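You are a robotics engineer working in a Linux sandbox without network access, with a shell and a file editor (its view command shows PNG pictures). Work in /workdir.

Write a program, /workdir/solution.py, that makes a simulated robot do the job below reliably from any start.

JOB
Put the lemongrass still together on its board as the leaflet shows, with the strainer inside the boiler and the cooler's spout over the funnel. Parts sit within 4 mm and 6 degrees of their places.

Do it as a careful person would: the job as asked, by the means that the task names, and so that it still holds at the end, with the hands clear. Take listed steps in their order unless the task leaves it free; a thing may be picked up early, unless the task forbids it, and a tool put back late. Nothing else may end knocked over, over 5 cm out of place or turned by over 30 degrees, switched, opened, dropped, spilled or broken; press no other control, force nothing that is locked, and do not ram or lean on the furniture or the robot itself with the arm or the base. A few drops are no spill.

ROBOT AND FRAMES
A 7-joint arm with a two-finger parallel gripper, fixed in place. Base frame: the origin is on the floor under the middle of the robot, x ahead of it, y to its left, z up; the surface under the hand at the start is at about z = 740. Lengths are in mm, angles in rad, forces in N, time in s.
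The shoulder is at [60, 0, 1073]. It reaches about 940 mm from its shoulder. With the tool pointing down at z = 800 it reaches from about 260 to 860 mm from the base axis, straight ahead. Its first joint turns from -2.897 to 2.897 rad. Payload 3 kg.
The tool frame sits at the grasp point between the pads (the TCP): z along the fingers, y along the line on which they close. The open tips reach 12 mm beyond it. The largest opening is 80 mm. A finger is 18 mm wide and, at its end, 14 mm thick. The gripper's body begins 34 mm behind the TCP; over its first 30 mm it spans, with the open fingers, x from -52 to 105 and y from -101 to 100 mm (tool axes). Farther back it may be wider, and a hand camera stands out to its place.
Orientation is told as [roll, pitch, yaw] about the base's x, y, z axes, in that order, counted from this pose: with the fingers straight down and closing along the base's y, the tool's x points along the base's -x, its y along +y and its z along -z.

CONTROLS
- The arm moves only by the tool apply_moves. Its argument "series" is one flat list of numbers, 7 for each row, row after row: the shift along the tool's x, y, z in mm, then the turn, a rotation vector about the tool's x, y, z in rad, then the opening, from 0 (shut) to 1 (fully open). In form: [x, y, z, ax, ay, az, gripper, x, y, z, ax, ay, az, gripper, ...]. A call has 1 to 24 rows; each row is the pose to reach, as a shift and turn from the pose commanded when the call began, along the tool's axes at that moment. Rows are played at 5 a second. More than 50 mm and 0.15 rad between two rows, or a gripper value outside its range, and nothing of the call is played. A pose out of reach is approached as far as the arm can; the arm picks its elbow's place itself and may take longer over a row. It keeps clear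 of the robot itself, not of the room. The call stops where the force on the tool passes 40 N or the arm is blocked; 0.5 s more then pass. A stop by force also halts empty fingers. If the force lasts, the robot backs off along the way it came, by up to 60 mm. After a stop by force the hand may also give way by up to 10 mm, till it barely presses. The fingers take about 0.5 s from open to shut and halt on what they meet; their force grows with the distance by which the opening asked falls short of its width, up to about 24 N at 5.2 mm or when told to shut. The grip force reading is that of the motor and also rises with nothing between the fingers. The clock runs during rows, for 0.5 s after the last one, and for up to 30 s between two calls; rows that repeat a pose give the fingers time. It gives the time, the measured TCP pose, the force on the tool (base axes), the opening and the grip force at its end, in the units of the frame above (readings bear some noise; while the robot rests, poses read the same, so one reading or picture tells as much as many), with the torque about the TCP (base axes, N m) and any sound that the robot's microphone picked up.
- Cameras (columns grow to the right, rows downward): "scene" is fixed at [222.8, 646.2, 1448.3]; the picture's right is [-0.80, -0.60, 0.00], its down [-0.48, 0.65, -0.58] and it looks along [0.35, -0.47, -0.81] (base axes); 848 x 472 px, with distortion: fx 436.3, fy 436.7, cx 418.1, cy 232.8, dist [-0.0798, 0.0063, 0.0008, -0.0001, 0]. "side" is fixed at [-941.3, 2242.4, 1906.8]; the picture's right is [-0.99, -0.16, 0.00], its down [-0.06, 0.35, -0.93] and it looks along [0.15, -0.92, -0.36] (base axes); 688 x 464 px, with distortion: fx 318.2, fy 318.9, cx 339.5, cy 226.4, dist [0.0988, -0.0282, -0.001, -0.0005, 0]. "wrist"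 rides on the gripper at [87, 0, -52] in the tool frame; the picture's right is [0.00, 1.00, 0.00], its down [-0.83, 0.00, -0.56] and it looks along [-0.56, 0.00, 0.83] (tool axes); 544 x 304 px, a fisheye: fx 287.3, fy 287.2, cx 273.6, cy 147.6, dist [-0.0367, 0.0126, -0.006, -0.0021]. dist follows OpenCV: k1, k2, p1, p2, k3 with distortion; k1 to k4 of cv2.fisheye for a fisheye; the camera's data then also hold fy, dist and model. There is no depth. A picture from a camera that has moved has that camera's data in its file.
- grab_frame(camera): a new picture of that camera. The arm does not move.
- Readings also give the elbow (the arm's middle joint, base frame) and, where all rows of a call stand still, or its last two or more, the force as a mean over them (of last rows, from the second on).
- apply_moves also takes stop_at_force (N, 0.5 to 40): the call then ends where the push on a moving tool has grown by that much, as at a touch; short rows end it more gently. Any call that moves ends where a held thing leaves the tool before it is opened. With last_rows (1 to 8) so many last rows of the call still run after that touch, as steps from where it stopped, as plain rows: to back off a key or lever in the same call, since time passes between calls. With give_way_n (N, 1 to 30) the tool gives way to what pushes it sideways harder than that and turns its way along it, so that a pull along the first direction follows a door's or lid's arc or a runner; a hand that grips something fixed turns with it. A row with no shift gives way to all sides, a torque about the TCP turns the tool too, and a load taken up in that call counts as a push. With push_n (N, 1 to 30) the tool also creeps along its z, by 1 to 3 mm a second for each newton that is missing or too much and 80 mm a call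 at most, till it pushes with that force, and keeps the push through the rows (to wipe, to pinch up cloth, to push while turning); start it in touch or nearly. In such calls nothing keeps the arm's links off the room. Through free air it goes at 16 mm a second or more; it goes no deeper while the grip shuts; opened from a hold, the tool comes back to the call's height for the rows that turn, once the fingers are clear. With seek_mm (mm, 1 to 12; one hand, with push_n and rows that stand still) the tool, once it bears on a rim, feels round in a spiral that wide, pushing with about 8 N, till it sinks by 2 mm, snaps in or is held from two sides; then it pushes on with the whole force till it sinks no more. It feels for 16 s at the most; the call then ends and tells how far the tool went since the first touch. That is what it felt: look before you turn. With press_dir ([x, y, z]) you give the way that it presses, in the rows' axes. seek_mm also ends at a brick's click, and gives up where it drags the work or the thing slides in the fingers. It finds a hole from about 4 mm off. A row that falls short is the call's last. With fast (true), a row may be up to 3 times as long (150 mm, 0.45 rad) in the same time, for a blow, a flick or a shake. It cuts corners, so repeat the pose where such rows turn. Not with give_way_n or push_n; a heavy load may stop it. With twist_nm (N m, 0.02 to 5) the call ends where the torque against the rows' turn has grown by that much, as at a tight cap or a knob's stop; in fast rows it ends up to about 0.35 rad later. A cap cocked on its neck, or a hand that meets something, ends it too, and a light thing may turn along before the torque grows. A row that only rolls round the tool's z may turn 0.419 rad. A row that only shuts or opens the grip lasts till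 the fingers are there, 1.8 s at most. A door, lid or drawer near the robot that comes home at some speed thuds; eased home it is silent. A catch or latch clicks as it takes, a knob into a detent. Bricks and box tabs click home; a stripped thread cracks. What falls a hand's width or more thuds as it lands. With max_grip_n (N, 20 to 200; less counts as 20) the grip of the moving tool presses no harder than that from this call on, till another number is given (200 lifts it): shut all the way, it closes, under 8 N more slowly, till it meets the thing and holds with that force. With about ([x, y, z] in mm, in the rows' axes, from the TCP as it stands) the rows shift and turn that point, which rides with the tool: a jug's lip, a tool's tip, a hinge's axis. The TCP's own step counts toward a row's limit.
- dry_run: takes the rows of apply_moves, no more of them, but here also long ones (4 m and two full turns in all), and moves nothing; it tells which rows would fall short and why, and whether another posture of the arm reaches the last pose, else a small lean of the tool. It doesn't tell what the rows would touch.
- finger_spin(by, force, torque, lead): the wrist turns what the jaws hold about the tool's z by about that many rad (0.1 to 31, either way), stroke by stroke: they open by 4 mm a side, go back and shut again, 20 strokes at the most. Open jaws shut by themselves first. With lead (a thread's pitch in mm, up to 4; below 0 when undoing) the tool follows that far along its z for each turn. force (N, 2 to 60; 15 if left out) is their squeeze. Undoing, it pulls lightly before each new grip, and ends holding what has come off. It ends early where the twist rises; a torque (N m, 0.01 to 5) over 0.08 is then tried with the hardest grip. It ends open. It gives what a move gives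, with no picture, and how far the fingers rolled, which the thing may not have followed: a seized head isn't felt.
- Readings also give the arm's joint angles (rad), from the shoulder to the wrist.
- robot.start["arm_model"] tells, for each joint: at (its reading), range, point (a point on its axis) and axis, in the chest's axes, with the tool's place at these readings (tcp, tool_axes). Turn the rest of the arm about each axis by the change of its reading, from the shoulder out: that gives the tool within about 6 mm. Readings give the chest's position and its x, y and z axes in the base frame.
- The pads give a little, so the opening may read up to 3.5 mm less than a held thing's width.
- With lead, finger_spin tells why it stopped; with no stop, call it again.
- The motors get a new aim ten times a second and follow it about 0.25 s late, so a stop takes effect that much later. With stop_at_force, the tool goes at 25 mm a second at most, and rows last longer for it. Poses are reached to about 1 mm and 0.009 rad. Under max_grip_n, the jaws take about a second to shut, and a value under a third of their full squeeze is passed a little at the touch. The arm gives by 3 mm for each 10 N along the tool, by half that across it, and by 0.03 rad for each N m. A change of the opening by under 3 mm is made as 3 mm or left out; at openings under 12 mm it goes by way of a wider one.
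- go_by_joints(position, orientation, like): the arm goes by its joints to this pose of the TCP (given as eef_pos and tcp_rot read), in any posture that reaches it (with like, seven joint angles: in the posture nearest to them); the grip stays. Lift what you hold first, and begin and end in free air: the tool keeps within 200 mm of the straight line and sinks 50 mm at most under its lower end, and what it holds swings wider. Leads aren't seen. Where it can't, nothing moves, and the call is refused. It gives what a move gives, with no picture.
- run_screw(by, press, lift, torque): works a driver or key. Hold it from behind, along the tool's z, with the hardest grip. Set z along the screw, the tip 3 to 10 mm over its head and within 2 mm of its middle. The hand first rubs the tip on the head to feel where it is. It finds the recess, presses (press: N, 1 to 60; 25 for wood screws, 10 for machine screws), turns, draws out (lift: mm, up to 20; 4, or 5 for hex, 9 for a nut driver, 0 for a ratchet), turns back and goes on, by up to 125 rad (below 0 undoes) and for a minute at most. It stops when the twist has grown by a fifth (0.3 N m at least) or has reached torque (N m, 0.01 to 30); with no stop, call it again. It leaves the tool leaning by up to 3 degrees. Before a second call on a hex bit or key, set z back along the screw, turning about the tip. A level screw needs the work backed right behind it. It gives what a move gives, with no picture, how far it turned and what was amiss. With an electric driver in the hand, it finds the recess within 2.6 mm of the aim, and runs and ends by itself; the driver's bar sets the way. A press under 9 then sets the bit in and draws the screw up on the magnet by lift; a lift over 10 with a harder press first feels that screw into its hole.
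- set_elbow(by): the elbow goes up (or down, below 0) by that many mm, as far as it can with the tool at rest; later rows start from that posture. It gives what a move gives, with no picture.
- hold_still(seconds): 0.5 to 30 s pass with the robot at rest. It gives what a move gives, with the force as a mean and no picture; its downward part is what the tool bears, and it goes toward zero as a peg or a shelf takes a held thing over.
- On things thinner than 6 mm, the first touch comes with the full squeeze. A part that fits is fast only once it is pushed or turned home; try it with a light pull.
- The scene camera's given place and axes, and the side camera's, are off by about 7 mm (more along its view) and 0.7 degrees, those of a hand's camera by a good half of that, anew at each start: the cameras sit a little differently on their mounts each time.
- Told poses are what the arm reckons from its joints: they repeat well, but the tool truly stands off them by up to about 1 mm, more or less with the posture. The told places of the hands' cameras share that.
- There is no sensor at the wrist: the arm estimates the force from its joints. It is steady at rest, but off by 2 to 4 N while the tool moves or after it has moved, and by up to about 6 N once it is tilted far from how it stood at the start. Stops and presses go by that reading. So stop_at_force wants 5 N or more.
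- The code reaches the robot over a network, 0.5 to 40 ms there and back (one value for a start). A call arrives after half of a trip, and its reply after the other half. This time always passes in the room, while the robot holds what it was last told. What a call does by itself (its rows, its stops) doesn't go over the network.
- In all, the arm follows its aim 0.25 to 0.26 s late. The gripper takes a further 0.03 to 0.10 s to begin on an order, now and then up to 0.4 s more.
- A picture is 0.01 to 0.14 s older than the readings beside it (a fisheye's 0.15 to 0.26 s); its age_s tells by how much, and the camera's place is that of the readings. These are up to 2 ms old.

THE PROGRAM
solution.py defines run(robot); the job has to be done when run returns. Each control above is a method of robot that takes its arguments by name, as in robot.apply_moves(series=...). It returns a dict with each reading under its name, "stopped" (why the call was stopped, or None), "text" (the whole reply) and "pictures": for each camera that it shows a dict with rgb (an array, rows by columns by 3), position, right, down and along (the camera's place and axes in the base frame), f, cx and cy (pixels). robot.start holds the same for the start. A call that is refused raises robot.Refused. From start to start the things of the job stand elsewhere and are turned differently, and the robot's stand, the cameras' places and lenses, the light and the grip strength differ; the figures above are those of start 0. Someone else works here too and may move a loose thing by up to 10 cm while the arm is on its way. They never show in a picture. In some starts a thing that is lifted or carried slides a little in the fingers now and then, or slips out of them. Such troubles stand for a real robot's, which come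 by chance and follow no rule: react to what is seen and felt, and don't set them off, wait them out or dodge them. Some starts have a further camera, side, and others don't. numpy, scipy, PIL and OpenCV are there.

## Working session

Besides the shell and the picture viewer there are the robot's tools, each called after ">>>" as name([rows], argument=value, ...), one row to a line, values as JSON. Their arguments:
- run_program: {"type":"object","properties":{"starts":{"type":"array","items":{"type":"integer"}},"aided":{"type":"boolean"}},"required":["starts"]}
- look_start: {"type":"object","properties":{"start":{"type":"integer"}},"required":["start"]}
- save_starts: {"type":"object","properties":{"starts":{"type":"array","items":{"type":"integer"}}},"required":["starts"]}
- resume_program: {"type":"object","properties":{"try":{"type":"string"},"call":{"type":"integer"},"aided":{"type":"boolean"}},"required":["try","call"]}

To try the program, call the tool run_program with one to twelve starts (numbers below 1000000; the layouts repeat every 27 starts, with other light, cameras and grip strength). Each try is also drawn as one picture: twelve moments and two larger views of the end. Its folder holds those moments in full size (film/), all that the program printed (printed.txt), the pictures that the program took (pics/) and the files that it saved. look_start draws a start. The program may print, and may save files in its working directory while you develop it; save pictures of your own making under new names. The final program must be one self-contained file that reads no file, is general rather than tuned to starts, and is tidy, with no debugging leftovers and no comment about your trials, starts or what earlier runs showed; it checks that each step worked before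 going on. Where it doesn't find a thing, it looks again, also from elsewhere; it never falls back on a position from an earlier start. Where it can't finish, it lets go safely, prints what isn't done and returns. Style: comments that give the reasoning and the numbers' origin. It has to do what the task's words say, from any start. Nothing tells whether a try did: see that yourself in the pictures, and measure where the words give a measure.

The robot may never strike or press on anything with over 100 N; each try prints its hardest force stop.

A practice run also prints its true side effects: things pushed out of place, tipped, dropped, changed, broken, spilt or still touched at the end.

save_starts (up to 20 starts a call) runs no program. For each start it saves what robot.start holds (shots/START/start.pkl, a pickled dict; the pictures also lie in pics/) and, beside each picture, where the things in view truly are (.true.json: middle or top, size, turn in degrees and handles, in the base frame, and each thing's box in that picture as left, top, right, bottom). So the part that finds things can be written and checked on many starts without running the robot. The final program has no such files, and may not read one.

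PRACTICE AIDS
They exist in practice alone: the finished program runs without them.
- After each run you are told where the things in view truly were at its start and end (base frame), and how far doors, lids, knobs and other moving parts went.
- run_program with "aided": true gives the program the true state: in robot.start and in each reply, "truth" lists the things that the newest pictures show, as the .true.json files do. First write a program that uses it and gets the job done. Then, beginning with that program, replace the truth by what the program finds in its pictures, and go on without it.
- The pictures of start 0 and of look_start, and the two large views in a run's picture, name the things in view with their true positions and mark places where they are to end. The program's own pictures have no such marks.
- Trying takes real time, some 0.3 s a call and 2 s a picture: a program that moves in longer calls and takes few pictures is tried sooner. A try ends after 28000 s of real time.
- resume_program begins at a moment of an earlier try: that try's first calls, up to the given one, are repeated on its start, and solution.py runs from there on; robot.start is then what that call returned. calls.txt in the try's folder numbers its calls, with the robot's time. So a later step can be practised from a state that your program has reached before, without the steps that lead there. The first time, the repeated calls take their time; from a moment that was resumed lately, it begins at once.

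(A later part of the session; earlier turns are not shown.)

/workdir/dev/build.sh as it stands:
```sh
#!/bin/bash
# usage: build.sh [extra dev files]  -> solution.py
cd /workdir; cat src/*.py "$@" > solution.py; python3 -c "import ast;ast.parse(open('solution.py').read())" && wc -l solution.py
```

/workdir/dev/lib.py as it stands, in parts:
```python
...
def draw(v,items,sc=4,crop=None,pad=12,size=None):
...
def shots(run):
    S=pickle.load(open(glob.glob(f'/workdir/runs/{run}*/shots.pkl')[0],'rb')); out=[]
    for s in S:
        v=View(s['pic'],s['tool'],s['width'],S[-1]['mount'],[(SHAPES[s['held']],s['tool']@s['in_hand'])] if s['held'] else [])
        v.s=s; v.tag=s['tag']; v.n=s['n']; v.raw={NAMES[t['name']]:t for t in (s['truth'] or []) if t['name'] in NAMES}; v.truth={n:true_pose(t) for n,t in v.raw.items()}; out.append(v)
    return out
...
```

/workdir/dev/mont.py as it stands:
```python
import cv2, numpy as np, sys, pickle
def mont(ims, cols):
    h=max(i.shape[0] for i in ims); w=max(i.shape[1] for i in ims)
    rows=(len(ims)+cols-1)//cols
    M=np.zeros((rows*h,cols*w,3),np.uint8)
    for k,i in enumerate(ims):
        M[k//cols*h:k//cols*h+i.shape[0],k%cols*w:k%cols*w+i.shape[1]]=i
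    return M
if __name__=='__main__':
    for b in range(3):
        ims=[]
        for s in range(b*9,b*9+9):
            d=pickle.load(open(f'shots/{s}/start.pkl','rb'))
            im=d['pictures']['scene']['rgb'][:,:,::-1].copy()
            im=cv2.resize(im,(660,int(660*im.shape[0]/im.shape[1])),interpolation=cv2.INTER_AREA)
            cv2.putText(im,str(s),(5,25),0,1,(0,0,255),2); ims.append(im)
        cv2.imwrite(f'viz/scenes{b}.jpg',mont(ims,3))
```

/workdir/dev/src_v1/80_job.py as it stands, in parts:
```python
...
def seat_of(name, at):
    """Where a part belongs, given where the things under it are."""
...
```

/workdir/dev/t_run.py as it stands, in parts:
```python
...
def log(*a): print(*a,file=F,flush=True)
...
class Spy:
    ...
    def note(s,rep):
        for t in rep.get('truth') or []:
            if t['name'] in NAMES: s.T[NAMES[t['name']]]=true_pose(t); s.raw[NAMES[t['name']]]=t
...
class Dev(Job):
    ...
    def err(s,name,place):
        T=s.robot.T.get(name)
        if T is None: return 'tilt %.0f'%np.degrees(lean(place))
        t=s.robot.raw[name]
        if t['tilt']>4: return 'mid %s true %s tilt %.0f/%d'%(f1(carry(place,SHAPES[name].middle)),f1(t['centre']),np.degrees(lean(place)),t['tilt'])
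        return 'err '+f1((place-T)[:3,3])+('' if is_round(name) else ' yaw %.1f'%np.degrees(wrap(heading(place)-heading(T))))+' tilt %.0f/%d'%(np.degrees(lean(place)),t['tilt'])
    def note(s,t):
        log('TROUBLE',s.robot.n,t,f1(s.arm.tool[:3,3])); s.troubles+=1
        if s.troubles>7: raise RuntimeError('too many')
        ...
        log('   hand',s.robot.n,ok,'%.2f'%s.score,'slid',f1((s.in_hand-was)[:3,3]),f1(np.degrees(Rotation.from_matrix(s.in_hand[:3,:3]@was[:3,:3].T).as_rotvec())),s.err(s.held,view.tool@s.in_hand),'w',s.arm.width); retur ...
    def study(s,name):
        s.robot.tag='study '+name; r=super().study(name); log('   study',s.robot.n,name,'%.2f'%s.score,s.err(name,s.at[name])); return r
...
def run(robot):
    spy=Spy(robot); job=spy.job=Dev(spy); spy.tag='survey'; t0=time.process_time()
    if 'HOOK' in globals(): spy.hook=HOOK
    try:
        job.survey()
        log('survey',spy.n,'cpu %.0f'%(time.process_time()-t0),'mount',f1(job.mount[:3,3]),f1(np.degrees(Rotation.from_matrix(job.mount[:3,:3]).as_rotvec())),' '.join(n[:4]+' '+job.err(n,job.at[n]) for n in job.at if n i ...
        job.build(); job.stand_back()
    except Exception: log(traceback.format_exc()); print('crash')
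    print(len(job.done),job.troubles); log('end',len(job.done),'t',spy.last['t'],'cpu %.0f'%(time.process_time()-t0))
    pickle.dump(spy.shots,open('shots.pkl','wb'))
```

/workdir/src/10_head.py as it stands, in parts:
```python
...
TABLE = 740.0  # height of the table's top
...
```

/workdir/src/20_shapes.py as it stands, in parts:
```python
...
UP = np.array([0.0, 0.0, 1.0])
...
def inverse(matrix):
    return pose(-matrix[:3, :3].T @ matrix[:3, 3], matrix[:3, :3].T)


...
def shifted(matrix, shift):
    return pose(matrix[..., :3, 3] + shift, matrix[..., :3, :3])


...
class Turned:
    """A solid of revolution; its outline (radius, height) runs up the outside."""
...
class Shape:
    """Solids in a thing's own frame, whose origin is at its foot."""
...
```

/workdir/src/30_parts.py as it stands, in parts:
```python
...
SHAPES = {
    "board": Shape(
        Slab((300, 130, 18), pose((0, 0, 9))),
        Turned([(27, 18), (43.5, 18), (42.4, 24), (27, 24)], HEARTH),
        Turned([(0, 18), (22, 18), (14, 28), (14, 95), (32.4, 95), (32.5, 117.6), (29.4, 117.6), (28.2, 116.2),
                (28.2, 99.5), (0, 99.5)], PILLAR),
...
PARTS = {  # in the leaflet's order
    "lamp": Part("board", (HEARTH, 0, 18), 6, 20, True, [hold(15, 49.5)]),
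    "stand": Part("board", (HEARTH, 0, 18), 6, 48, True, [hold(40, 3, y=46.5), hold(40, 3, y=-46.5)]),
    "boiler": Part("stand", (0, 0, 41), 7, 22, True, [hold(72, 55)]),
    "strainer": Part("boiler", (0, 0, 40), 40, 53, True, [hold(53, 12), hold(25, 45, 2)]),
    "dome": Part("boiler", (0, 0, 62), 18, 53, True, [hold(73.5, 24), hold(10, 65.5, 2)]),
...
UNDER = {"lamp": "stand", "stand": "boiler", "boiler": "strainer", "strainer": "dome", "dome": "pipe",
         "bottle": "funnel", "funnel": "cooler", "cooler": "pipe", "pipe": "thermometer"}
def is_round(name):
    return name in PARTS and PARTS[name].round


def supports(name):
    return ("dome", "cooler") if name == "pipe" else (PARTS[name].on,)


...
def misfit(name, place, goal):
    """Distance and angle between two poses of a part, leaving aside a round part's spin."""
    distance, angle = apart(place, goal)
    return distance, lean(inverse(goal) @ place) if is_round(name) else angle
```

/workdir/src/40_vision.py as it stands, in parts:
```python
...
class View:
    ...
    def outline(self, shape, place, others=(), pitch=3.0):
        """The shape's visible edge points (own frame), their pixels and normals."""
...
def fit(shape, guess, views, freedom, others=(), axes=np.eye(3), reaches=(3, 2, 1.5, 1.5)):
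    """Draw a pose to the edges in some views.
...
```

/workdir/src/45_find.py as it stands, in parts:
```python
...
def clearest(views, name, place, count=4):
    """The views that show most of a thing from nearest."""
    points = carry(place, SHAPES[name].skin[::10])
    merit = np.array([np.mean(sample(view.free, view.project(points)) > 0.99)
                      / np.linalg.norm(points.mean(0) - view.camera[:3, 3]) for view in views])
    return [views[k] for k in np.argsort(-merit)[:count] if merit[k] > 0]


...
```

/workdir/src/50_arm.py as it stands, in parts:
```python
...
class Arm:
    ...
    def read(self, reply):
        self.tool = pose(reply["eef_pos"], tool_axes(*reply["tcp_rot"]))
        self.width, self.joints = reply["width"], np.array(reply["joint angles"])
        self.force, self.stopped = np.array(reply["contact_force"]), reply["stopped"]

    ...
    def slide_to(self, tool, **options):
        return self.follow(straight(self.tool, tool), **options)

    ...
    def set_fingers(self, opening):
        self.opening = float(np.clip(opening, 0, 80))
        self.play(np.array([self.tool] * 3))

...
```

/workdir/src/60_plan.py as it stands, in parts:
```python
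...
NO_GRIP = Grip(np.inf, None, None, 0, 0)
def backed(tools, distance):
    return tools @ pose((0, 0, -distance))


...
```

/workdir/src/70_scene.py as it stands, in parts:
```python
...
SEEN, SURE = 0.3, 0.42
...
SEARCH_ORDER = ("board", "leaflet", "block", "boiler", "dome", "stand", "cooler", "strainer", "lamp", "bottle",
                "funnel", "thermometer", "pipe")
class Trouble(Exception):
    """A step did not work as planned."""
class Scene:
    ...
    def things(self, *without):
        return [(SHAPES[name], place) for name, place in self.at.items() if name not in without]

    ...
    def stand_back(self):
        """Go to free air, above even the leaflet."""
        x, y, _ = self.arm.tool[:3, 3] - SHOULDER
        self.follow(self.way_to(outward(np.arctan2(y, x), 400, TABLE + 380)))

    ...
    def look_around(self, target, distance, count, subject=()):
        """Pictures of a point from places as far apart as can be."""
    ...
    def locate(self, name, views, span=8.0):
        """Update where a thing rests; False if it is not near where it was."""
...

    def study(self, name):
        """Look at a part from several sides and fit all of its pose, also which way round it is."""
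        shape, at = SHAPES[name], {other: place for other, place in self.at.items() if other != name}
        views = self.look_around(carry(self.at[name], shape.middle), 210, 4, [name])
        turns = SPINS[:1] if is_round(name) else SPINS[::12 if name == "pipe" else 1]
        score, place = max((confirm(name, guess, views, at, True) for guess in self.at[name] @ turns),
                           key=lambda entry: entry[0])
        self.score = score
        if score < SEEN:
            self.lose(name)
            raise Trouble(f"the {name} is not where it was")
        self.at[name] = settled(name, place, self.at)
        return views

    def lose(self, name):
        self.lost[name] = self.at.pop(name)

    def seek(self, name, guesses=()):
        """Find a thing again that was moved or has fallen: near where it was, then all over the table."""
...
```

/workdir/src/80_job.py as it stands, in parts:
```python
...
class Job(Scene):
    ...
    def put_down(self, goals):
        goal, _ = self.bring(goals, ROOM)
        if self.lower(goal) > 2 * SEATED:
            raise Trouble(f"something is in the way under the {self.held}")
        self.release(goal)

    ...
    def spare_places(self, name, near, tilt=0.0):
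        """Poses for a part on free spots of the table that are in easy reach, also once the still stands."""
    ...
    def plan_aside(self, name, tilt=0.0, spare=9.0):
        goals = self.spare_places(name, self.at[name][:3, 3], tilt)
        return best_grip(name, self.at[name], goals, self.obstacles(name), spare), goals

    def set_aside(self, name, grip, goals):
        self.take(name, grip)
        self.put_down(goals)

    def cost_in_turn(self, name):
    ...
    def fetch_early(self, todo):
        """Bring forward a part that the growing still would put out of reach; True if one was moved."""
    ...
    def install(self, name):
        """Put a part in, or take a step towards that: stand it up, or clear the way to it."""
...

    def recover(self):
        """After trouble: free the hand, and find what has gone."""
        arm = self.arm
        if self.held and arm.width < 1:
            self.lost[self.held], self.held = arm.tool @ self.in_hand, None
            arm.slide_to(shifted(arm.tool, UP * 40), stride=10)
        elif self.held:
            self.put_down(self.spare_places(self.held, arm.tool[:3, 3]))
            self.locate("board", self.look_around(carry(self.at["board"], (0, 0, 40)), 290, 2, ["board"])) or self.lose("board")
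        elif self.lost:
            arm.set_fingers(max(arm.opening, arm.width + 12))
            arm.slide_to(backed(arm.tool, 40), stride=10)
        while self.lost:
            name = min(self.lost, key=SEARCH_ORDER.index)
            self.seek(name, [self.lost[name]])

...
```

```bash
cd /workdir && python3 - <<'E'
def sub(p,a,b):
    s=open(p).read(); assert s.count(a)==1,(p,a,s.count(a)); open(p,'w').write(s.replace(a,b))
p='src/80_job.py'; s=open(p).read()
i=s.index('    def recover(self):')
s=s[:i]+'''    def seated(self, name):
        """Whether a part is in its place; a fit to a few pictures is good to about 1.5 mm and 2 degrees."""
        if not all(other in self.at and (other in self.done or other == "board") for other in supports(name)):
            return False
        distance, angle = misfit(name, self.at[name], seat_of(name, self.at))
        return distance < 3.8 and angle < np.radians(5.5)

    def inspect(self):
        """Look at the still from all round; what is not in its place no longer counts as done."""
        top = max(self.at[name][2, 3] for name in self.done | {"board"})
        views = self.look_around(np.append(self.at["board"][:2, 3], (top + TABLE) / 2 + 20), 290, 5, list(self.at))
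        before = self.at["board"]
        if not self.locate("board", views, 12):
            return self.lose("board")
        for name in self.done:
            self.at[name] = self.at["board"] @ inverse(before) @ self.at[name]
        for name in [name for name in PARTS if name in self.done]:
            self.examine(name, views)
            if name not in self.at or not self.seated(name):
                self.done.discard(name)

    def recover(self):
        """After trouble: free the hand, find what has gone, and see whether the still has suffered."""
        arm = self.arm
        if self.held and arm.width < 1:
            self.lost[self.held], self.held = arm.tool @ self.in_hand, None
            arm.slide_to(shifted(arm.tool, UP * 40), stride=10)
        elif self.held:
            self.put_down(self.spare_places(self.held, arm.tool[:3, 3]))
        elif self.lost:
            arm.set_fingers(max(arm.opening, arm.width + 12))
            arm.slide_to(backed(arm.tool, 40), stride=10)
        if "board" in self.at:
            self.inspect()
        while self.lost:
            name = min(self.lost, key=SEARCH_ORDER.index)
            last, fits = self.lost[name], name in PARTS and all(other in self.at for other in supports(name))
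            self.seek(name, [last] + [seat_of(name, self.at)] * fits if fits else [last])
            if name == "board":
                for part in self.done:
                    self.at[part] = self.at["board"] @ inverse(last) @ self.at[part]
                self.inspect()
        for name in PARTS:  # it may have fallen into its place
            if name not in self.done and self.seated(name):
                self.done.add(name)

    def uppermost(self, name):
        """The last of the parts in the still that keep a part from going in or out, or None."""
        over = UNDER.get(name)
        return over and (self.uppermost(over) or (over if over in self.done else None))

    def build(self):
        troubled = False
        for _ in range(40):
            try:
                if troubled:
                    self.recover()
                if len(self.done) == len(PARTS):
                    self.inspect()
                todo, troubled = [name for name in PARTS if name not in self.done], bool(self.lost)
                if not todo:
                    return
                if troubled:
                    continue
                if top := self.uppermost(todo[0]):
                    self.set_aside(top, *self.plan_aside(top))
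                elif not self.fetch_early(todo):
                    self.install(todo[0])
            except Trouble as trouble:
                self.note(trouble)
                troubled = True
'''
open(p,'w').write(s)
sub(p,'''            self.seek(name, [last] + [seat_of(name, self.at)] * fits if fits else [last])''','''            self.seek(name, [last, seat_of(name, self.at)] if fits else [last])''')
sub(p,'''    def set_aside(self, name, grip, goals):
''','''    def set_aside(self, name, grip, goals):
        if grip is NO_GRIP:
            raise Trouble(f"the {name} cannot be reached")
''')
p='src/70_scene.py'
sub(p,'''    def study(self, name):''','''    def examine(self, name, views):
        """Fit all of a part's pose anew, unless other things hide it."""
        shape, others, views = SHAPES[name], self.things(name), clearest(views, name, self.at[name])
        self.score = -1
        if sum(len(view.outline(shape, self.at[name], others)[0]) for view in views) > 60:
            place, score = fit(shape, self.at[name], views, [2, 2, 2, 0.04, 0.04, 0.04 * (not is_round(name))], others)
            self.at[name], self.score = place, score
            if score < SEEN:
                self.lose(name)

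    def study(self, name):''')
p='dev/t_run.py'
sub(p,'''    def study(s,name):''','''    def examine(s,name,views):
        was=s.at[name]; super().examine(name,views); p=s.at.get(name,s.lost.get(name))
        d,a=misfit(name,p,seat_of(name,s.at)) if all(o in s.at for o in supports(name)) else (-1,0)
        log('   examine',s.robot.n,name,'%.2f'%s.score,'misfit %.1f %.1f'%(d,np.degrees(a)),s.err(name,p))
    def inspect(s):
        s.robot.tag='inspect'; return super().inspect()
    def study(s,name):''')
sub(p,"job.build(); job.stand_back()","job.build(); job.stand_back(); T=spy.T; log('final',' '.join('%s %.1f'%(n[:4],misfit(n,T[n],seat_of(n,T))[0]) for n in PARTS))")
E
dev/build.sh dev/t_run.py
```

```text
1603 solution.py
```

>>> run_program(starts=[1,2,4,5,6,8], aided=true)

```text
start 1: the program ran to its end; ended at 717 s after 356 calls; force stops 0; side effects: none; picture: runs/014_start1/film.png
truly, at the start (base frame, mm): still board middle [621.0, 244.0, 799.0], turned -121.0 degrees; spirit lamp middle [372.0, 233.0, 758.0], turned -63.0 degrees; black pot stand middle [302.0, 337.0, 764.0], turned 102.0 degrees; copper boiler middle [452.0, 416.0, 780.0], turned 21.0 degrees; lemongrass strainer middle [218.0, 566.0, 771.0], turned -130.0 degrees; copper dome middle [499.0, 642.0, 781.0], turned -93.0 degrees; amber bottle middle [723.0, 36.0, 769.0], turned 168.0 degrees; small funnel middle [901.0, 231.0, 758.0], turned -153.0 degrees; copper cooler middle [832.0, -111.0, 791.0], turned -55.0 degrees; copper pipe middle [889.0, 97.0, 773.0], turned -48.0 degrees; thermometer middle [771.0, 184.0, 756.0], turned 74.0 degrees
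truly, at the end (base frame, mm): still board middle [621.0, 244.0, 799.0], turned -121.0 degrees; black pot stand middle [665.0, 315.0, 782.0], turned 101.0 degrees; copper boiler middle [664.0, 315.0, 839.0], turned 21.0 degrees; copper dome middle [664.0, 314.0, 902.0], turned -94.0 degrees; amber bottle middle [563.0, 147.0, 787.0], turned 168.0 degrees; small funnel middle [563.0, 146.0, 819.0], turned -149.0 degrees; copper cooler middle [587.0, 188.0, 891.0], turned -120.0 degrees; copper pipe middle [631.0, 261.0, 958.0], turned -122.0 degrees; thermometer middle [734.0, 215.0, 751.0], turned 80.0 degrees; drilled block middle [859.0, 71.0, 748.0], turned -48.0 degrees; leaflet middle [804.0, 518.0, 873.0], turned -42.0 degrees
crash
9 8

start 2: the program ran to its end; ended at 208 s after 109 calls; force stops 0; side effects: still pipe is still touched; picture: runs/014_start2/film.png
truly, at the start (base frame, mm): still board middle [640.0, 287.0, 799.0], turned -44.0 degrees; spirit lamp middle [416.0, 249.0, 758.0], turned 9.0 degrees; black pot stand middle [300.0, 525.0, 764.0], turned 22.0 degrees; copper boiler middle [509.0, 533.0, 780.0], turned -42.0 degrees; lemongrass strainer middle [689.0, 419.0, 771.0], turned -124.0 degrees; copper dome middle [369.0, 406.0, 781.0], turned -139.0 degrees; amber bottle middle [493.0, 201.0, 769.0], turned -21.0 degrees; small funnel middle [607.0, 47.0, 758.0], turned 36.0 degrees; copper cooler middle [733.0, -38.0, 791.0], turned -20.0 degrees; copper pipe middle [912.0, 235.0, 769.0], turned -33.0 degrees; thermometer middle [874.0, -72.0, 756.0], turned 146.0 degrees
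truly, at the end (base frame, mm): still board middle [640.0, 287.0, 799.0], turned -44.0 degrees; spirit lamp middle [416.0, 249.0, 758.0], turned 9.0 degrees; black pot stand middle [300.0, 525.0, 764.0], turned 22.0 degrees; copper boiler middle [509.0, 533.0, 780.0], turned -42.0 degrees; lemongrass strainer middle [689.0, 419.0, 771.0], turned -124.0 degrees; copper dome middle [369.0, 406.0, 781.0], turned -139.0 degrees; amber bottle middle [493.0, 201.0, 769.0], turned -21.0 degrees; small funnel middle [607.0, 47.0, 758.0], turned 36.0 degrees; copper cooler middle [733.0, -38.0, 791.0], turned -20.0 degrees; copper pipe middle [383.0, 728.0, 769.0], turned 0.0 degrees; thermometer middle [874.0, -72.0, 756.0], turned 146.0 degrees; incense stick middle [-16.0, 841.0, 820.0], turned -45.0 degrees; incense stick middle [-65.0, 890.0, 820.0], turned -45.0 degrees; folded leaf fan middle [38.0, 1049.0, 798.0], turned -45.0 degrees; folded leaf fan middle [-19.0, 992.0, 798.0], turned -45.0 degrees
crash
0 8

start 4: the program ran to its end; ended at 586 s after 321 calls; force stops 0; side effects: none; picture: runs/014_start4/film.png
truly, at the start (base frame, mm): still board middle [594.0, 382.0, 799.0], turned -45.0 degrees; spirit lamp middle [380.0, 383.0, 758.0], turned 60.0 degrees; black pot stand middle [217.0, 645.0, 764.0], turned 22.0 degrees; copper boiler middle [348.0, 547.0, 780.0], turned -37.0 degrees; lemongrass strainer middle [280.0, 771.0, 771.0], turned -19.0 degrees; copper dome middle [451.0, 720.0, 781.0], turned 175.0 degrees; amber bottle middle [574.0, 160.0, 769.0], turned 121.0 degrees; small funnel middle [756.0, 411.0, 758.0], turned 158.0 degrees; copper cooler middle [468.0, 293.0, 791.0], turned 95.0 degrees; copper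 pipe middle [737.0, 48.0, 769.0], turned 49.0 degrees; thermometer middle [638.0, 480.0, 756.0], turned -138.0 degrees
truly, at the end (base frame, mm): still board middle [594.0, 382.0, 799.0], turned -45.0 degrees; spirit lamp middle [535.0, 441.0, 776.0], turned 54.0 degrees; black pot stand middle [535.0, 442.0, 782.0], turned 22.0 degrees; copper boiler middle [536.0, 442.0, 839.0], turned -38.0 degrees; lemongrass strainer middle [536.0, 442.0, 870.0], turned -19.0 degrees; copper dome middle [535.0, 443.0, 902.0], turned 144.0 degrees; amber bottle middle [674.0, 302.0, 787.0], turned 120.0 degrees; small funnel middle [675.0, 301.0, 819.0], turned -157.0 degrees; copper cooler middle [639.0, 337.0, 891.0], turned -45.0 degrees; copper pipe middle [579.0, 398.0, 958.0], turned -45.0 degrees; thermometer middle [550.0, 428.0, 991.0], turned -109.0 degrees
10 0

start 5: the program ran to its end; ended at 203 s after 99 calls; force stops 0; side effects: still pipe is still touched; picture: runs/014_start5/film.png
truly, at the start (base frame, mm): still board middle [616.0, 214.0, 799.0], turned -44.0 degrees; spirit lamp middle [528.0, 473.0, 758.0], turned -61.0 degrees; black pot stand middle [367.0, 354.0, 764.0], turned -148.0 degrees; copper boiler middle [453.0, 170.0, 780.0], turned -133.0 degrees; lemongrass strainer middle [287.0, 501.0, 771.0], turned -136.0 degrees; copper dome middle [450.0, 617.0, 781.0], turned -6.0 degrees; amber bottle middle [797.0, 228.0, 769.0], turned -144.0 degrees; small funnel middle [701.0, 295.0, 758.0], turned 127.0 degrees; copper cooler middle [776.0, -140.0, 791.0], turned -3.0 degrees; copper pipe middle [901.0, 167.0, 769.0], turned 120.0 degrees; thermometer middle [668.0, -74.0, 756.0], turned -98.0 degrees
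truly, at the end (base frame, mm): still board middle [662.0, 215.0, 799.0], turned -43.0 degrees; spirit lamp middle [528.0, 473.0, 758.0], turned -61.0 degrees; black pot stand middle [367.0, 354.0, 764.0], turned -148.0 degrees; copper boiler middle [453.0, 170.0, 780.0], turned -133.0 degrees; lemongrass strainer middle [287.0, 501.0, 771.0], turned -136.0 degrees; copper dome middle [450.0, 617.0, 781.0], turned -6.0 degrees; amber bottle middle [797.0, 228.0, 769.0], turned -144.0 degrees; small funnel middle [701.0, 295.0, 758.0], turned 127.0 degrees; copper cooler middle [776.0, -140.0, 791.0], turned -3.0 degrees; copper pipe middle [624.0, 613.0, 769.0], turned 107.0 degrees; thermometer middle [668.0, -74.0, 756.0], turned -98.0 degrees; leaflet middle [898.0, 385.0, 873.0], turned -45.0 degrees
crash
0 8

start 6: the program ran to its end; ended at 1023 s after 485 calls; force stops 0; side effects: none; picture: runs/014_start6/film.png
truly, at the start (base frame, mm): still board middle [557.0, 304.0, 799.0], turned -132.0 degrees; spirit lamp middle [364.0, 348.0, 758.0], turned 38.0 degrees; black pot stand middle [115.0, 452.0, 764.0], turned 74.0 degrees; copper boiler middle [337.0, 499.0, 780.0], turned 26.0 degrees; lemongrass strainer middle [273.0, 679.0, 771.0], turned -44.0 degrees; copper dome middle [199.0, 590.0, 781.0], turned -164.0 degrees; amber bottle middle [567.0, 67.0, 769.0], turned 144.0 degrees; small funnel middle [740.0, 325.0, 758.0], turned -8.0 degrees; copper cooler middle [740.0, -109.0, 791.0], turned -38.0 degrees; copper pipe middle [649.0, -13.0, 769.0], turned -150.0 degrees; thermometer middle [878.0, 208.0, 756.0], turned 165.0 degrees
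truly, at the end (base frame, mm): still board middle [557.0, 304.0, 799.0], turned -132.0 degrees; black pot stand middle [612.0, 367.0, 782.0], turned 77.0 degrees; copper boiler middle [612.0, 367.0, 839.0], turned 29.0 degrees; copper dome middle [613.0, 366.0, 902.0], turned -161.0 degrees; amber bottle middle [481.0, 222.0, 787.0], turned 36.0 degrees; small funnel middle [480.0, 222.0, 819.0], turned -46.0 degrees; copper cooler middle [513.0, 255.0, 891.0], turned -132.0 degrees; copper pipe middle [571.0, 319.0, 958.0], turned -132.0 degrees; thermometer middle [600.0, 350.0, 991.0], turned 168.0 degrees
10 3

start 8: the program ran to its end; ended at 580 s after 319 calls; force stops 0; side effects: none; picture: runs/014_start8/film.png
truly, at the start (base frame, mm): still board middle [481.0, 320.0, 799.0], turned -48.0 degrees; spirit lamp middle [283.0, 320.0, 758.0], turned 70.0 degrees; black pot stand middle [190.0, 430.0, 764.0], turned 68.0 degrees; copper boiler middle [285.0, 536.0, 780.0], turned 128.0 degrees; lemongrass strainer middle [258.0, 722.0, 771.0], turned -174.0 degrees; copper dome middle [386.0, 661.0, 781.0], turned 157.0 degrees; amber bottle middle [635.0, 363.0, 769.0], turned -108.0 degrees; small funnel middle [366.0, 271.0, 758.0], turned 176.0 degrees; copper cooler middle [639.0, -78.0, 791.0], turned -26.0 degrees; copper pipe middle [511.0, 16.0, 769.0], turned 104.0 degrees; thermometer middle [525.0, 118.0, 756.0], turned -149.0 degrees; leaflet middle [690.0, 557.0, 873.0], turned -48.0 degrees; drilled block middle [697.0, 131.0, 748.0], turned -45.0 degrees
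truly, at the end (base frame, mm): still board middle [481.0, 320.0, 799.0], turned -48.0 degrees; black pot stand middle [425.0, 382.0, 782.0], turned 66.0 degrees; copper boiler middle [425.0, 383.0, 839.0], turned 126.0 degrees; copper dome middle [425.0, 384.0, 902.0], turned 152.0 degrees; amber bottle middle [557.0, 236.0, 787.0], turned -110.0 degrees; small funnel middle [556.0, 236.0, 819.0], turned -126.0 degrees; copper cooler middle [524.0, 273.0, 891.0], turned -48.0 degrees; copper pipe middle [466.0, 337.0, 958.0], turned -48.0 degrees; thermometer middle [438.0, 367.0, 991.0], turned -151.0 degrees
10 0
```

```bash
cd /workdir/runs && for s in 1 2 5 6; do echo == $s; grep -n -A1 "TROUBLE" 014_start$s/log.txt | grep -v "^--" | cut -c1-150 | head -12; done; grep -h "^final\|^end" 014_*/log.txt; grep -h examine 014_start4/log.txt 014_start8/log.txt | cut -c12-100
```

```text
== 1
132:TROUBLE 304 the arm stopped short (stopped in row 8: the held thing left the tool; the commanded pose is now the measured one) (731.8 228.4 908.5)
133-   locate 315 board True 0.60 moved (0.0 -0.6 0.0) err (-0.3 0.5 -0.1) yaw -0.1 tilt 0/0
149:TROUBLE 344 the thermometer is not where it was (756.0 195.6 838.7)
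150-      call 346 t 700.8 out of reach, approached as far as the arm can: row 5 (row 5: the arm is stretched; short by 8.0 mm and 0.0 rad) F [0.3, -0
151:TROUBLE 346 there is no clear way for the arm (766.6 189.6 864.8)
152-      call 348 t 704.4 out of reach, approached as far as the arm can: row 2 (row 2: the arm is stretched; short by 8.0 mm and 0.0 rad) F [0.4, -0
153:TROUBLE 348 there is no clear way for the arm (767.0 188.4 867.6)
154-      call 350 t 707.7 out of reach, approached as far as the arm can: row 2 (row 2: the arm is stretched; short by 7.0 mm and 0.0 rad) F [0.3, 0.
155:TROUBLE 350 there is no clear way for the arm (766.9 187.0 871.4)
156-      call 352 t 710.9 out of reach, approached as far as the arm can: row 2 (row 2: the arm is stretched; short by 8.0 mm and 0.0 rad) F [0.1, -0
157:TROUBLE 352 there is no clear way for the arm (767.0 186.1 874.0)
158-      call 354 t 714.0 out of reach, approached as far as the arm can: row 2 (row 2: the arm is stretched; short by 7.0 mm and 0.0 rad) F [-0.2, -
== 2
14:TROUBLE 56 something is in the way under the pipe (343.8 703.2 792.8)
15-   aside
20:TROUBLE 63 something is in the way under the pipe (342.4 727.9 792.7)
21-   aside
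26:TROUBLE 71 something is in the way under the pipe (342.0 728.3 793.1)
27-   aside
32:TROUBLE 78 something is in the way under the pipe (342.1 727.5 792.9)
33-   aside
38:TROUBLE 86 something is in the way under the pipe (342.3 728.6 793.0)
39-   aside
44:TROUBLE 93 something is in the way under the pipe (342.0 728.4 792.8)
45-   aside
== 5
12:TROUBLE 52 the arm stopped short (stopped in row 8: the force on the tool changed by as much as was asked; the commanded pose now lies on the row's
13-   aside
15:TROUBLE 53 the arm stopped short (stopped in row 3: the force on the tool changed by as much as was asked; the commanded pose now lies on the row's
16-   aside
21:TROUBLE 60 something is in the way under the pipe (632.1 572.2 799.3)
22-   aside
27:TROUBLE 68 something is in the way under the pipe (632.0 572.8 798.9)
28-   aside
33:TROUBLE 76 something is in the way under the pipe (632.2 572.8 799.0)
34-   aside
39:TROUBLE 84 something is in the way under the pipe (631.5 572.8 798.9)
40-   aside
== 6
66:TROUBLE 160 the arm stopped short (stopped in row 4: the held thing left the tool; the commanded pose is now the measured one) (567.2 66.6 818.4)
67-      unwind 165 (-0.7 -0.7 0.7 2.4 0.4 1.3 -0.4) (-0.1 -0.5 0.2 2.4 0.1 1.2 -0.1) None
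85:TROUBLE 215 the arm stopped short (stopped in row 8: the held thing left the tool; the commanded pose is now the measured one) (449.0 145.5 808.5)
86-   locate 228 board True 0.68 moved (0.0 0.0 0.0) err (-0.7 0.3 -0.1) yaw -0.1 tilt 0/0
104:TROUBLE 271 the bottle did not stay where it was put (350.1 466.0 850.6)
105-   locate 285 board True 0.66 moved (0.0 -0.2 0.0) err (-0.7 0.0 -0.1) yaw -0.0 tilt 0/0
end 9 t 717.1 cpu 98
end 0 t 208.2 cpu 49
final lamp 1.6 stan 1.1 boil 1.0 stra 0.0 dome 1.4 bott 1.1 funn 1.4 cool 0.4 pipe 0.7 ther 1.2
end 10 t 585.9 cpu 79
end 0 t 203.0 cpu 51
final lamp 0.8 stan 1.9 boil 0.0 stra 0.0 dome 1.4 bott 1.6 funn 1.0 cool 1.9 pipe 0.4 ther 1.9
end 10 t 1022.7 cpu 125
final lamp 1.1 stan 1.5 boil 1.0 stra 1.0 dome 1.0 bott 1.3 funn 1.0 cool 0.6 pipe 0.6 ther 0.8
end 10 t 579.8 cpu 94
319 lamp -1.00 misfit 1.4 0.0 err (-0.0 0.5 -0.1) tilt 0/0
319 stand -1.00 misfit 1.5 0.0 err (-0.1 -0.7 -0.1) tilt 0/0
319 boiler 0.66 misfit 1.8 0.1 err (-0.4 0.4 1.1) tilt 0/0
319 strainer -1.00 misfit 1.6 0.0 err (-0.9 1.3 -0.1) tilt 0/0
319 dome 0.64 misfit 1.8 0.1 err (0.0 0.5 -0.1) tilt 0/0
319 bottle -1.00 misfit 1.6 0.0 err (-0.3 -0.1 -0.1) tilt 0/0
319 funnel 0.82 misfit 0.8 0.6 err (-0.6 1.2 -0.0) tilt 1/0
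319 cooler 0.38 misfit 2.2 0.7 err (-0.9 2.1 -0.1) yaw 0.2 tilt 1/0
319 pipe 0.78 misfit 1.2 0.6 err (-0.2 1.6 0.2) yaw -0.4 tilt 1/0
319 thermometer 0.63 misfit 0.6 0.6 err (-0.6 0.4 0.5) tilt 1/0
317 lamp -1.00 misfit 0.4 0.0 err (0.5 0.0 -0.1) tilt 0/0
317 stand 0.45 misfit 1.2 3.1 err (-0.5 -0.0 -0.2) tilt 3/0
317 boiler 0.51 misfit 1.8 0.5 err (0.3 0.5 -0.4) tilt 0/0
317 strainer -1.00 misfit 2.2 0.0 err (1.9 0.7 -0.1) tilt 0/0
317 dome 0.50 misfit 0.7 0.5 err (-0.2 -0.6 -0.5) tilt 0/0
317 bottle 0.44 misfit 1.3 3.1 err (0.2 0.7 -0.4) tilt 3/0
317 funnel 0.71 misfit 1.2 0.3 err (0.3 -0.3 0.1) tilt 0/0
317 cooler 0.66 misfit 0.3 0.2 err (-0.0 -0.5 -0.0) yaw 0.2 tilt 0/0
317 pipe 0.55 misfit 0.5 0.7 err (0.4 0.1 0.2) yaw -0.3 tilt 1/0
317 thermometer 0.31 misfit 1.6 0.8 err (2.4 0.3 0.6) tilt 1/0
```

```bash
cd /workdir/runs && sed -n 1,21p 014_start2/log.txt | cut -c1-170; echo; sed -n 2,21p 014_start5/log.txt | cut -c1-200
```

```text
      unwind 13 (0.1 -0.6 -0.6 2.4 -0.4 1.3 0.3) (-0.4 -0.5 -0.2 2.4 -0.1 1.2 0.1) None
      unwind 27 (0.8 -0.6 0.5 2.4 0.3 1.2 -0.2) (1.3 -0.5 0.1 2.4 0.0 1.2 -0.0) None
survey 38 cpu 30 mount (2.3 -3.6 2.5) (-0.4 0.4 0.1) leaf err (4.5 -2.6 0.0) yaw -0.8 tilt 0/0 cool err (-0.4 -0.6 0.1) yaw 0.9 tilt 0/0 pipe err (-0.7 0.1 -0.4) yaw -0.0
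pipe call 38 t 72.2 cost 7.5 lean 30 pitch 30 width 16
   locate 40 pipe True 0.90 moved (0.0 -0.7 0.0) err (-0.6 -0.6 -0.4) yaw -0.3 tilt 0/0
   locate 42 pipe True 0.90 moved (-0.4 0.1 0.0) err (-1.1 -0.6 -0.4) yaw -0.4 tilt 0/0
   locate 46 pipe True 0.62 moved (-0.6 -1.0 0.0) err (-0.7 0.4 -0.4) yaw 0.2 tilt 0/0
   hand 48  0.87 slid (0.1 -0.2 0.0) (-0.0 -0.1 0.0) err (-0.7 0.7 -0.5) yaw 0.2 tilt 0/0 w 15.1
   aside
   hand 52  0.59 slid (0.0 0.3 0.1) (0.1 0.2 0.1) err (-0.9 -0.1 -0.1) yaw -0.1 tilt 0/0 w 15.1
      call 55 t 152.4 stopped in row 5: force F [1.3, -1.3, 1.8] w 15.1
   hand 56  0.79 slid (0.0 -0.2 -0.3) (0.0 -0.0 0.1) err (-1.4 -0.2 -0.4) yaw 0.2 tilt 0/0 w 15.1
   lower 7.2
TROUBLE 56 something is in the way under the pipe (343.8 703.2 792.8)
   aside
   hand 60  0.80 slid (0.0 -0.2 -0.3) (0.1 -0.0 -0.0) err (-1.3 -0.2 0.6) yaw 0.1 tilt 0/0 w 15.1
      call 62 t 160.4 stopped in row 7: force F [-0.5, -1.3, 1.4] w 15.1
   hand 63  0.77 slid (-0.2 0.2 0.3) (0.0 -0.1 -0.0) err (-1.0 -1.2 -0.5) yaw 0.2 tilt 0/0 w 15.1
   lower 7.2
TROUBLE 63 something is in the way under the pipe (342.4 727.9 792.7)
   aside

      unwind 17 (-0.4 -0.6 -0.6 2.4 -0.4 1.3 0.3) (-1.0 -0.5 -0.1 2.4 -0.1 1.2 0.0) None
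      unwind 25 (-0.0 -0.6 0.5 2.4 0.3 1.2 -0.2) (0.5 -0.5 0.1 2.4 0.0 1.2 -0.0) None
survey 40 cpu 31 mount (0.6 2.0 -0.1) (-0.6 0.2 0.1) leaf err (-3.9 -4.2 -0.0) yaw -0.5 tilt 0/0 cool err (-1.1 0.2 -0.0) yaw -1.7 tilt 0/0 pipe err (0.4 0.2 -0.5) yaw -0.2 tilt 0/0
pipe call 40 t 76.8 cost 7.9 lean 30 pitch 30 width 16
   locate 43 pipe True 0.70 moved (1.3 1.4 0.0) err (1.8 1.6 -0.5) yaw -1.1 tilt 0/0
   locate 45 pipe True 0.61 moved (0.7 0.1 0.0) err (2.5 1.6 -0.5) yaw -1.0 tilt 0/0
   locate 49 pipe True 0.48 moved (3.9 1.3 0.0) err (4.4 2.0 -0.5) yaw -2.5 tilt 0/1
   hand 51  0.66 slid (-0.1 -0.0 -0.0) (0.0 -0.2 0.0) err (4.9 1.8 -0.4) yaw -2.5 tilt 0/1 w 14.5
   aside
      call 52 t 131.5 stopped in row 8: force F [-2.3, 1.1, -1.4] w 14.5
TROUBLE 52 the arm stopped short (stopped in row 8: the force on the tool changed by as much as was asked; the commanded pose now lies on the row's line, as far along as the tool got) (823.4 196.6 853
   aside
      call 53 t 134.0 stopped in row 3: force F [-1.4, 0.7, -1.3] w 14.5
TROUBLE 53 the arm stopped short (stopped in row 3: the force on the tool changed by as much as was asked; the commanded pose now lies on the row's line, as far along as the tool got) (820.2 200.7 849
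   aside
   hand 57  0.58 slid (0.4 0.2 0.4) (-0.0 0.2 -0.2) err (4.5 0.8 -0.4) yaw -1.8 tilt 0/1 w 14.5
      call 59 t 161.6 stopped in row 6: force F [-1.5, 0.9, 0.7] w 14.5
   hand 60  0.64 slid (0.2 -0.2 0.1) (0.2 0.2 0.2) err (4.5 0.7 -0.7) yaw -1.5 tilt 0/1 w 14.5
   lower 7.0
TROUBLE 60 something is in the way under the pipe (632.1 572.2 799.3)
```

```bash
cd /workdir/runs && sed -n '128,135p;144,150p' 014_start1/log.txt | cut -c1-170; echo; sed -n '60,112p' 014_start6/log.txt | grep -v examine | cut -c1-150
```

```text
   locate 297 thermometer True 0.64 moved (-0.3 -0.3 0.0) err (0.3 -0.1 0.4) tilt 0/0
   locate 301 thermometer True 0.40 moved (0.2 -0.3 -0.0) err (0.5 -0.4 0.4) tilt 0/0
   hand 303  0.83 slid (0.0 0.0 -0.3) (0.0 0.1 0.0) err (0.5 -0.3 1.0) tilt 0/0 w 36.0
      call 304 t 588.0 heard: thud|stopped in row 8: the held thing left the tool; the commanded pose is now the measured one F [0.6, 1.1, -0.3] w 0.0
TROUBLE 304 the arm stopped short (stopped in row 8: the held thing left the tool; the commanded pose is now the measured one) (731.8 228.4 908.5)
   locate 315 board True 0.60 moved (0.0 -0.6 0.0) err (-0.3 0.5 -0.1) yaw -0.1 tilt 0/0
   examine 315 lamp -1.00 misfit 0.2 0.0 err (-0.3 0.1 -0.1) tilt 0/0
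   examine 315 stand 0.85 misfit 2.1 0.4 err (-0.3 0.2 0.4) tilt 0/0
      unwind 329 (-0.2 -0.5 0.4 2.4 0.2 1.2 -0.2) (0.3 -0.5 0.0 2.4 0.0 1.2 -0.0) None
   study 339 thermometer 0.45 mid (733.9 215.6 753.0) true (734.0 215.0 751.0) tilt 57/54
thermometer call 339 t 680.0 cost 12.3 lean 27 pitch 80 width 36
      unwind 342 (-0.2 -0.6 0.5 2.4 0.3 1.2 -0.2) (0.1 -0.5 0.2 2.4 0.1 1.2 -0.1) None
   locate 344 thermometer False 0.27 moved (0.0 0.0 0.0) mid (733.9 215.6 753.0) true (734.0 215.0 751.0) tilt 57/54
TROUBLE 344 the thermometer is not where it was (756.0 195.6 838.7)
      call 346 t 700.8 out of reach, approached as far as the arm can: row 5 (row 5: the arm is stretched; short by 8.0 mm and 0.0 rad) F [0.3, -0.4, 0.3] w 66.0

   rel (-83.6 -1.3 121.0) yaw -29
bottle call 150 t 308.3 cost 4.7 lean 10 pitch 10 width 19
   locate 153 bottle True 0.75 moved (-0.1 0.4 -0.0) err (-0.6 0.4 0.1) tilt 0/0
   locate 155 bottle True 0.79 moved (-0.1 -0.1 -0.0) err (-0.8 0.3 0.1) tilt 0/0
   locate 159 bottle True 0.66 moved (-0.6 0.0 -0.0) err (-1.4 1.3 0.1) tilt 0/1
      call 160 t 325.4 stopped in row 4: the held thing left the tool; the commanded pose is now the measured one F [2.6, 0.7, -0.7] w 0.0
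TROUBLE 160 the arm stopped short (stopped in row 4: the held thing left the tool; the commanded pose is now the measured one) (567.2 66.6 818.4)
      unwind 165 (-0.7 -0.7 0.7 2.4 0.4 1.3 -0.4) (-0.1 -0.5 0.2 2.4 0.1 1.2 -0.1) None
      unwind 176 (-0.4 -0.6 0.6 2.4 0.4 1.3 -0.3) (0.2 -0.5 0.2 2.4 0.1 1.2 -0.1) None
   locate 180 board True 0.63 moved (1.0 1.1 0.0) err (-0.7 0.3 -0.1) yaw 0.1 tilt 0/0
   locate 191 pipe True 0.83 moved (0.1 0.4 0.0) err (-0.2 0.4 0.0) yaw -0.1 tilt 0/0
   seek 191 bottle 0.64 mid (529.8 43.8 760.2) true (531.0 44.0 759.0) tilt 89/90
   study 202 bottle 0.46 mid (529.6 43.8 760.4) true (531.0 44.0 759.0) tilt 88/90
bottle call 202 t 448.5 cost 2.4 lean 2 pitch 90 width 19
   locate 205 bottle True 0.56 moved (-1.0 0.2 -0.0) mid (528.7 43.8 760.4) true (531.0 44.0 759.0) tilt 88/90
   locate 207 bottle True 0.60 moved (0.2 0.1 -0.0) mid (528.9 43.9 760.4) true (531.0 44.0 759.0) tilt 88/90
   locate 211 bottle True 0.40 moved (-1.1 0.0 -0.0) mid (527.6 44.2 760.4) true (531.0 44.0 759.0) tilt 88/90
   hand 213  0.93 slid (0.1 -0.0 0.1) (-0.0 0.1 0.1) mid (527.5 44.0 780.0) true (531.0 44.0 779.0) tilt 88/90 w 17.6
   aside
      call 215 t 469.7 stopped in row 8: the held thing left the tool; the commanded pose is now the measured one F [2.0, 0.0, 0.2] w 0.0
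TROUBLE 215 the arm stopped short (stopped in row 8: the held thing left the tool; the commanded pose is now the measured one) (449.0 145.5 808.5)
   locate 228 board True 0.68 moved (0.0 0.0 0.0) err (-0.7 0.3 -0.1) yaw -0.1 tilt 0/0
   seek 239 bottle 0.52 mid (480.8 118.7 759.8) true (482.0 118.0 759.0) tilt 89/90
   study 250 bottle 0.53 mid (480.4 119.0 760.0) true (482.0 118.0 759.0) tilt 89/90
bottle call 250 t 567.1 cost 2.7 lean 1 pitch 90 width 19
   locate 253 bottle True 0.61 moved (-0.4 -0.1 -0.0) mid (480.1 118.9 760.0) true (482.0 118.0 759.0) tilt 89/90
   locate 255 bottle True 0.65 moved (0.5 0.1 -0.0) mid (480.5 119.1 760.0) true (482.0 118.0 759.0) tilt 89/90
   locate 259 bottle True 0.34 moved (-1.5 0.8 0.0) mid (479.1 119.8 760.0) true (482.0 119.0 759.0) tilt 89/90
   hand 261  0.86 slid (0.0 0.0 0.0) (0.1 -0.1 0.0) mid (479.4 119.6 780.3) true (482.0 119.0 780.0) tilt 89/90 w 17.6
   aside
   hand 264  0.83 slid (0.1 -0.0 0.3) (-0.0 0.1 -0.2) mid (330.6 461.0 792.3) true (333.0 460.0 791.0) tilt 60/60 w 17.6
      call 267 t 597.9 stopped in row 7: force F [-0.1, 1.5, 1.6] w 17.6
   lower 0.0
   locate 271 bottle False 0.17 moved (0.0 0.0 0.0) mid (331.4 461.4 771.4) true (326.0 461.0 759.0) tilt 60/90
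TROUBLE 271 the bottle did not stay where it was put (350.1 466.0 850.6)
   locate 285 board True 0.66 moved (0.0 -0.2 0.0) err (-0.7 0.0 -0.1) yaw -0.0 tilt 0/0
      unwind 294 (0.8 -0.5 0.3 2.4 0.1 1.2 -0.1) (1.1 -0.5 0.1 2.4 0.0 1.2 -0.0) None
   seek 299 bottle 0.57 mid (325.7 462.4 759.5) true (326.0 461.0 759.0) tilt 90/90
```

```bash
cd /workdir/dev && sed -n '113,128p' ../runs/014_start6/log.txt | cut -c1-150; cat > t_c.py <<'E'
from lib import *
ims=[]
V=shots('014_start1')
for v in V:
    if v.tag=='study thermometer' or v.n==344:
        p=V[-1].s['lost']['thermometer'] if 'thermometer' in V[-1].s['lost'] else V[-1].s['at']['thermometer']
        ims.append(draw(v,[(SHAPES['thermometer'],p,[])],size=260))
ims=ims[:5]
for r in ('014_start4','014_start8'):
  for v in shots(r):
    if v.tag=='study pipe' and len(ims)<10: ims.append(draw(v,[(SHAPES['pipe'],v.s['at']['pipe'],[])],size=430))
H=np.zeros((900,1300,3),np.uint8); x=y=0
for k,i in enumerate(ims):
    if x+i.shape[1]>1300 or k==5: x=0; y+=270 if k==5 else 330
    h=min(i.shape[0],900-y); H[y:y+h,x:x+i.shape[1]]=i[:h]; x+=i.shape[1]
cv2.imwrite('/workdir/viz/a.jpg',H)
E
python3 t_c.py
```

```text
   study 310 bottle 0.57 mid (325.5 462.2 759.7) true (326.0 461.0 759.0) tilt 90/90
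bottle call 310 t 705.0 cost 7.5 lean 24 pitch 70 width 19
   locate 314 bottle True 0.72 moved (-0.3 -0.2 -0.0) mid (325.2 462.1 759.7) true (326.0 461.0 759.0) tilt 90/90
   locate 316 bottle True 0.68 moved (0.2 -0.3 -0.0) mid (325.4 461.8 759.7) true (326.0 461.0 759.0) tilt 90/90
   locate 320 bottle True 0.31 moved (-0.2 1.9 0.0) mid (325.4 463.1 759.7) true (326.0 462.0 759.0) tilt 90/90
   hand 322  0.61 slid (0.2 0.0 0.4) (0.1 0.1 -0.0) mid (325.1 462.9 779.1) true (326.0 462.0 779.0) tilt 89/90 w 18.0
   hand 327  0.41 slid (0.0 0.0 0.0) (0.0 0.0 0.0) err (1.0 0.4 1.1) tilt 0/2 w 18.0
   locate 327 board True 0.65 moved (0.0 1.3 0.0) err (-0.7 1.3 -0.1) yaw 0.4 tilt 0/0
      call 330 t 741.2 stopped in row 7: force F [-0.1, 1.9, -0.6] w 18.0
   lower 1.3
   locate 334 bottle True 0.68 moved (-1.7 0.5 0.0) err (-0.8 1.1 -0.1) tilt 0/0
   rel (112.5 -0.9 18.0) yaw 168
funnel call 334 t 745.2 cost 4.8 lean 20 pitch 20 width 40
   locate 338 funnel True 0.76 moved (-0.3 0.6 0.0) err (-1.0 0.8 -0.3) tilt 0/0
   locate 340 funnel True 0.66 moved (0.0 0.7 0.0) err (-1.0 1.4 -0.3) tilt 0/0
   locate 344 funnel True 0.49 moved (-0.0 1.6 0.0) err (-1.0 3.0 -0.3) tilt 0/1
```

View /workdir/viz/a.jpg

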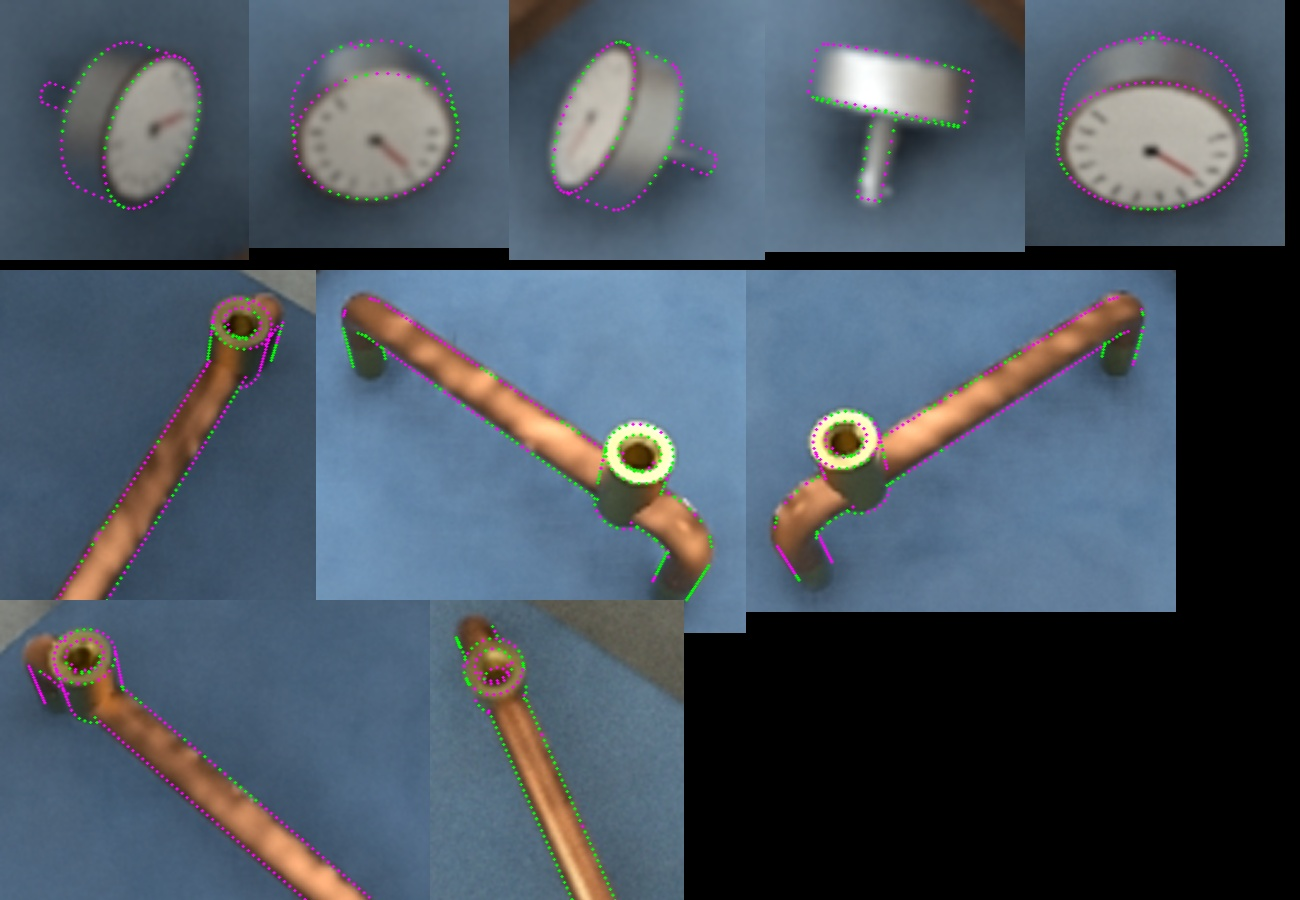

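```bash
cd /workdir/dev && cat > t_model.py <<'E'
from lib import *
base=[(0,0),(2.6,0),(2.6,20),(18,20)]
var={'old':base+[(18,32),(0,32)],
 'cham':base+[(18,30.5),(16.5,32),(0,32)],
 'round':base+[(18,29),(17.6,31),(16.5,32),(16.5,31.5),(0,31.5)],
 'taper':base+[(18,28),(16.6,32),(0,32)],
 'taper2':base+[(17.8,28),(16.9,32),(0,32)],
 'disc':base+[(18,31.3),(16.5,31.3),(16.5,32),(0,32)],
 'disc2':base+[(18,30.8),(16.8,30.8),(16.8,32),(0,32)],
 'small':[(0,0),(2.6,0),(2.6,20),(17.6,20),(17.6,30),(16.6,32),(0,32)]}
cases=[]
for r in ('013_start0','013_start21','014_start1','014_start4','014_start6','014_start8'):
    V=shots(r)
    for v in V:
        at=v.s['at']
        if 'thermometer' in at and v.tag in('thermometer','study thermometer','inspect') and v.s['width']>45:
            cases.append((v,at['thermometer'],[(SHAPES[n],at[n]) for n in at if n!='thermometer']))
print(len(cases))
for k,o in var.items():
    sh=Shape(Turned(o)); sc=[]
    for v,p,oth in cases:
        if len(v.outline(sh,p,oth)[0])<25: continue
        q,s=fit(sh,p,[v],[2,2,1,0.03,0.03,0],oth); sc.append(s)
    print(k,len(sc),np.round(np.percentile(sc,[0,10,25,50,75]),2))
E
python3 t_model.py
```

```text
55
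old 47 [0.38 0.44 0.56 0.65 0.71]
cham 47 [0.23 0.4  0.5  0.56 0.62]
round 47 [0.25 0.35 0.46 0.56 0.66]
taper 47 [0.2  0.31 0.42 0.53 0.6 ]
taper2 47 [0.31 0.37 0.42 0.48 0.57]
disc 47 [0.25 0.4  0.48 0.56 0.65]
disc2 47 [0.25 0.37 0.41 0.47 0.54]
small 47 [0.22 0.33 0.43 0.51 0.61]
```

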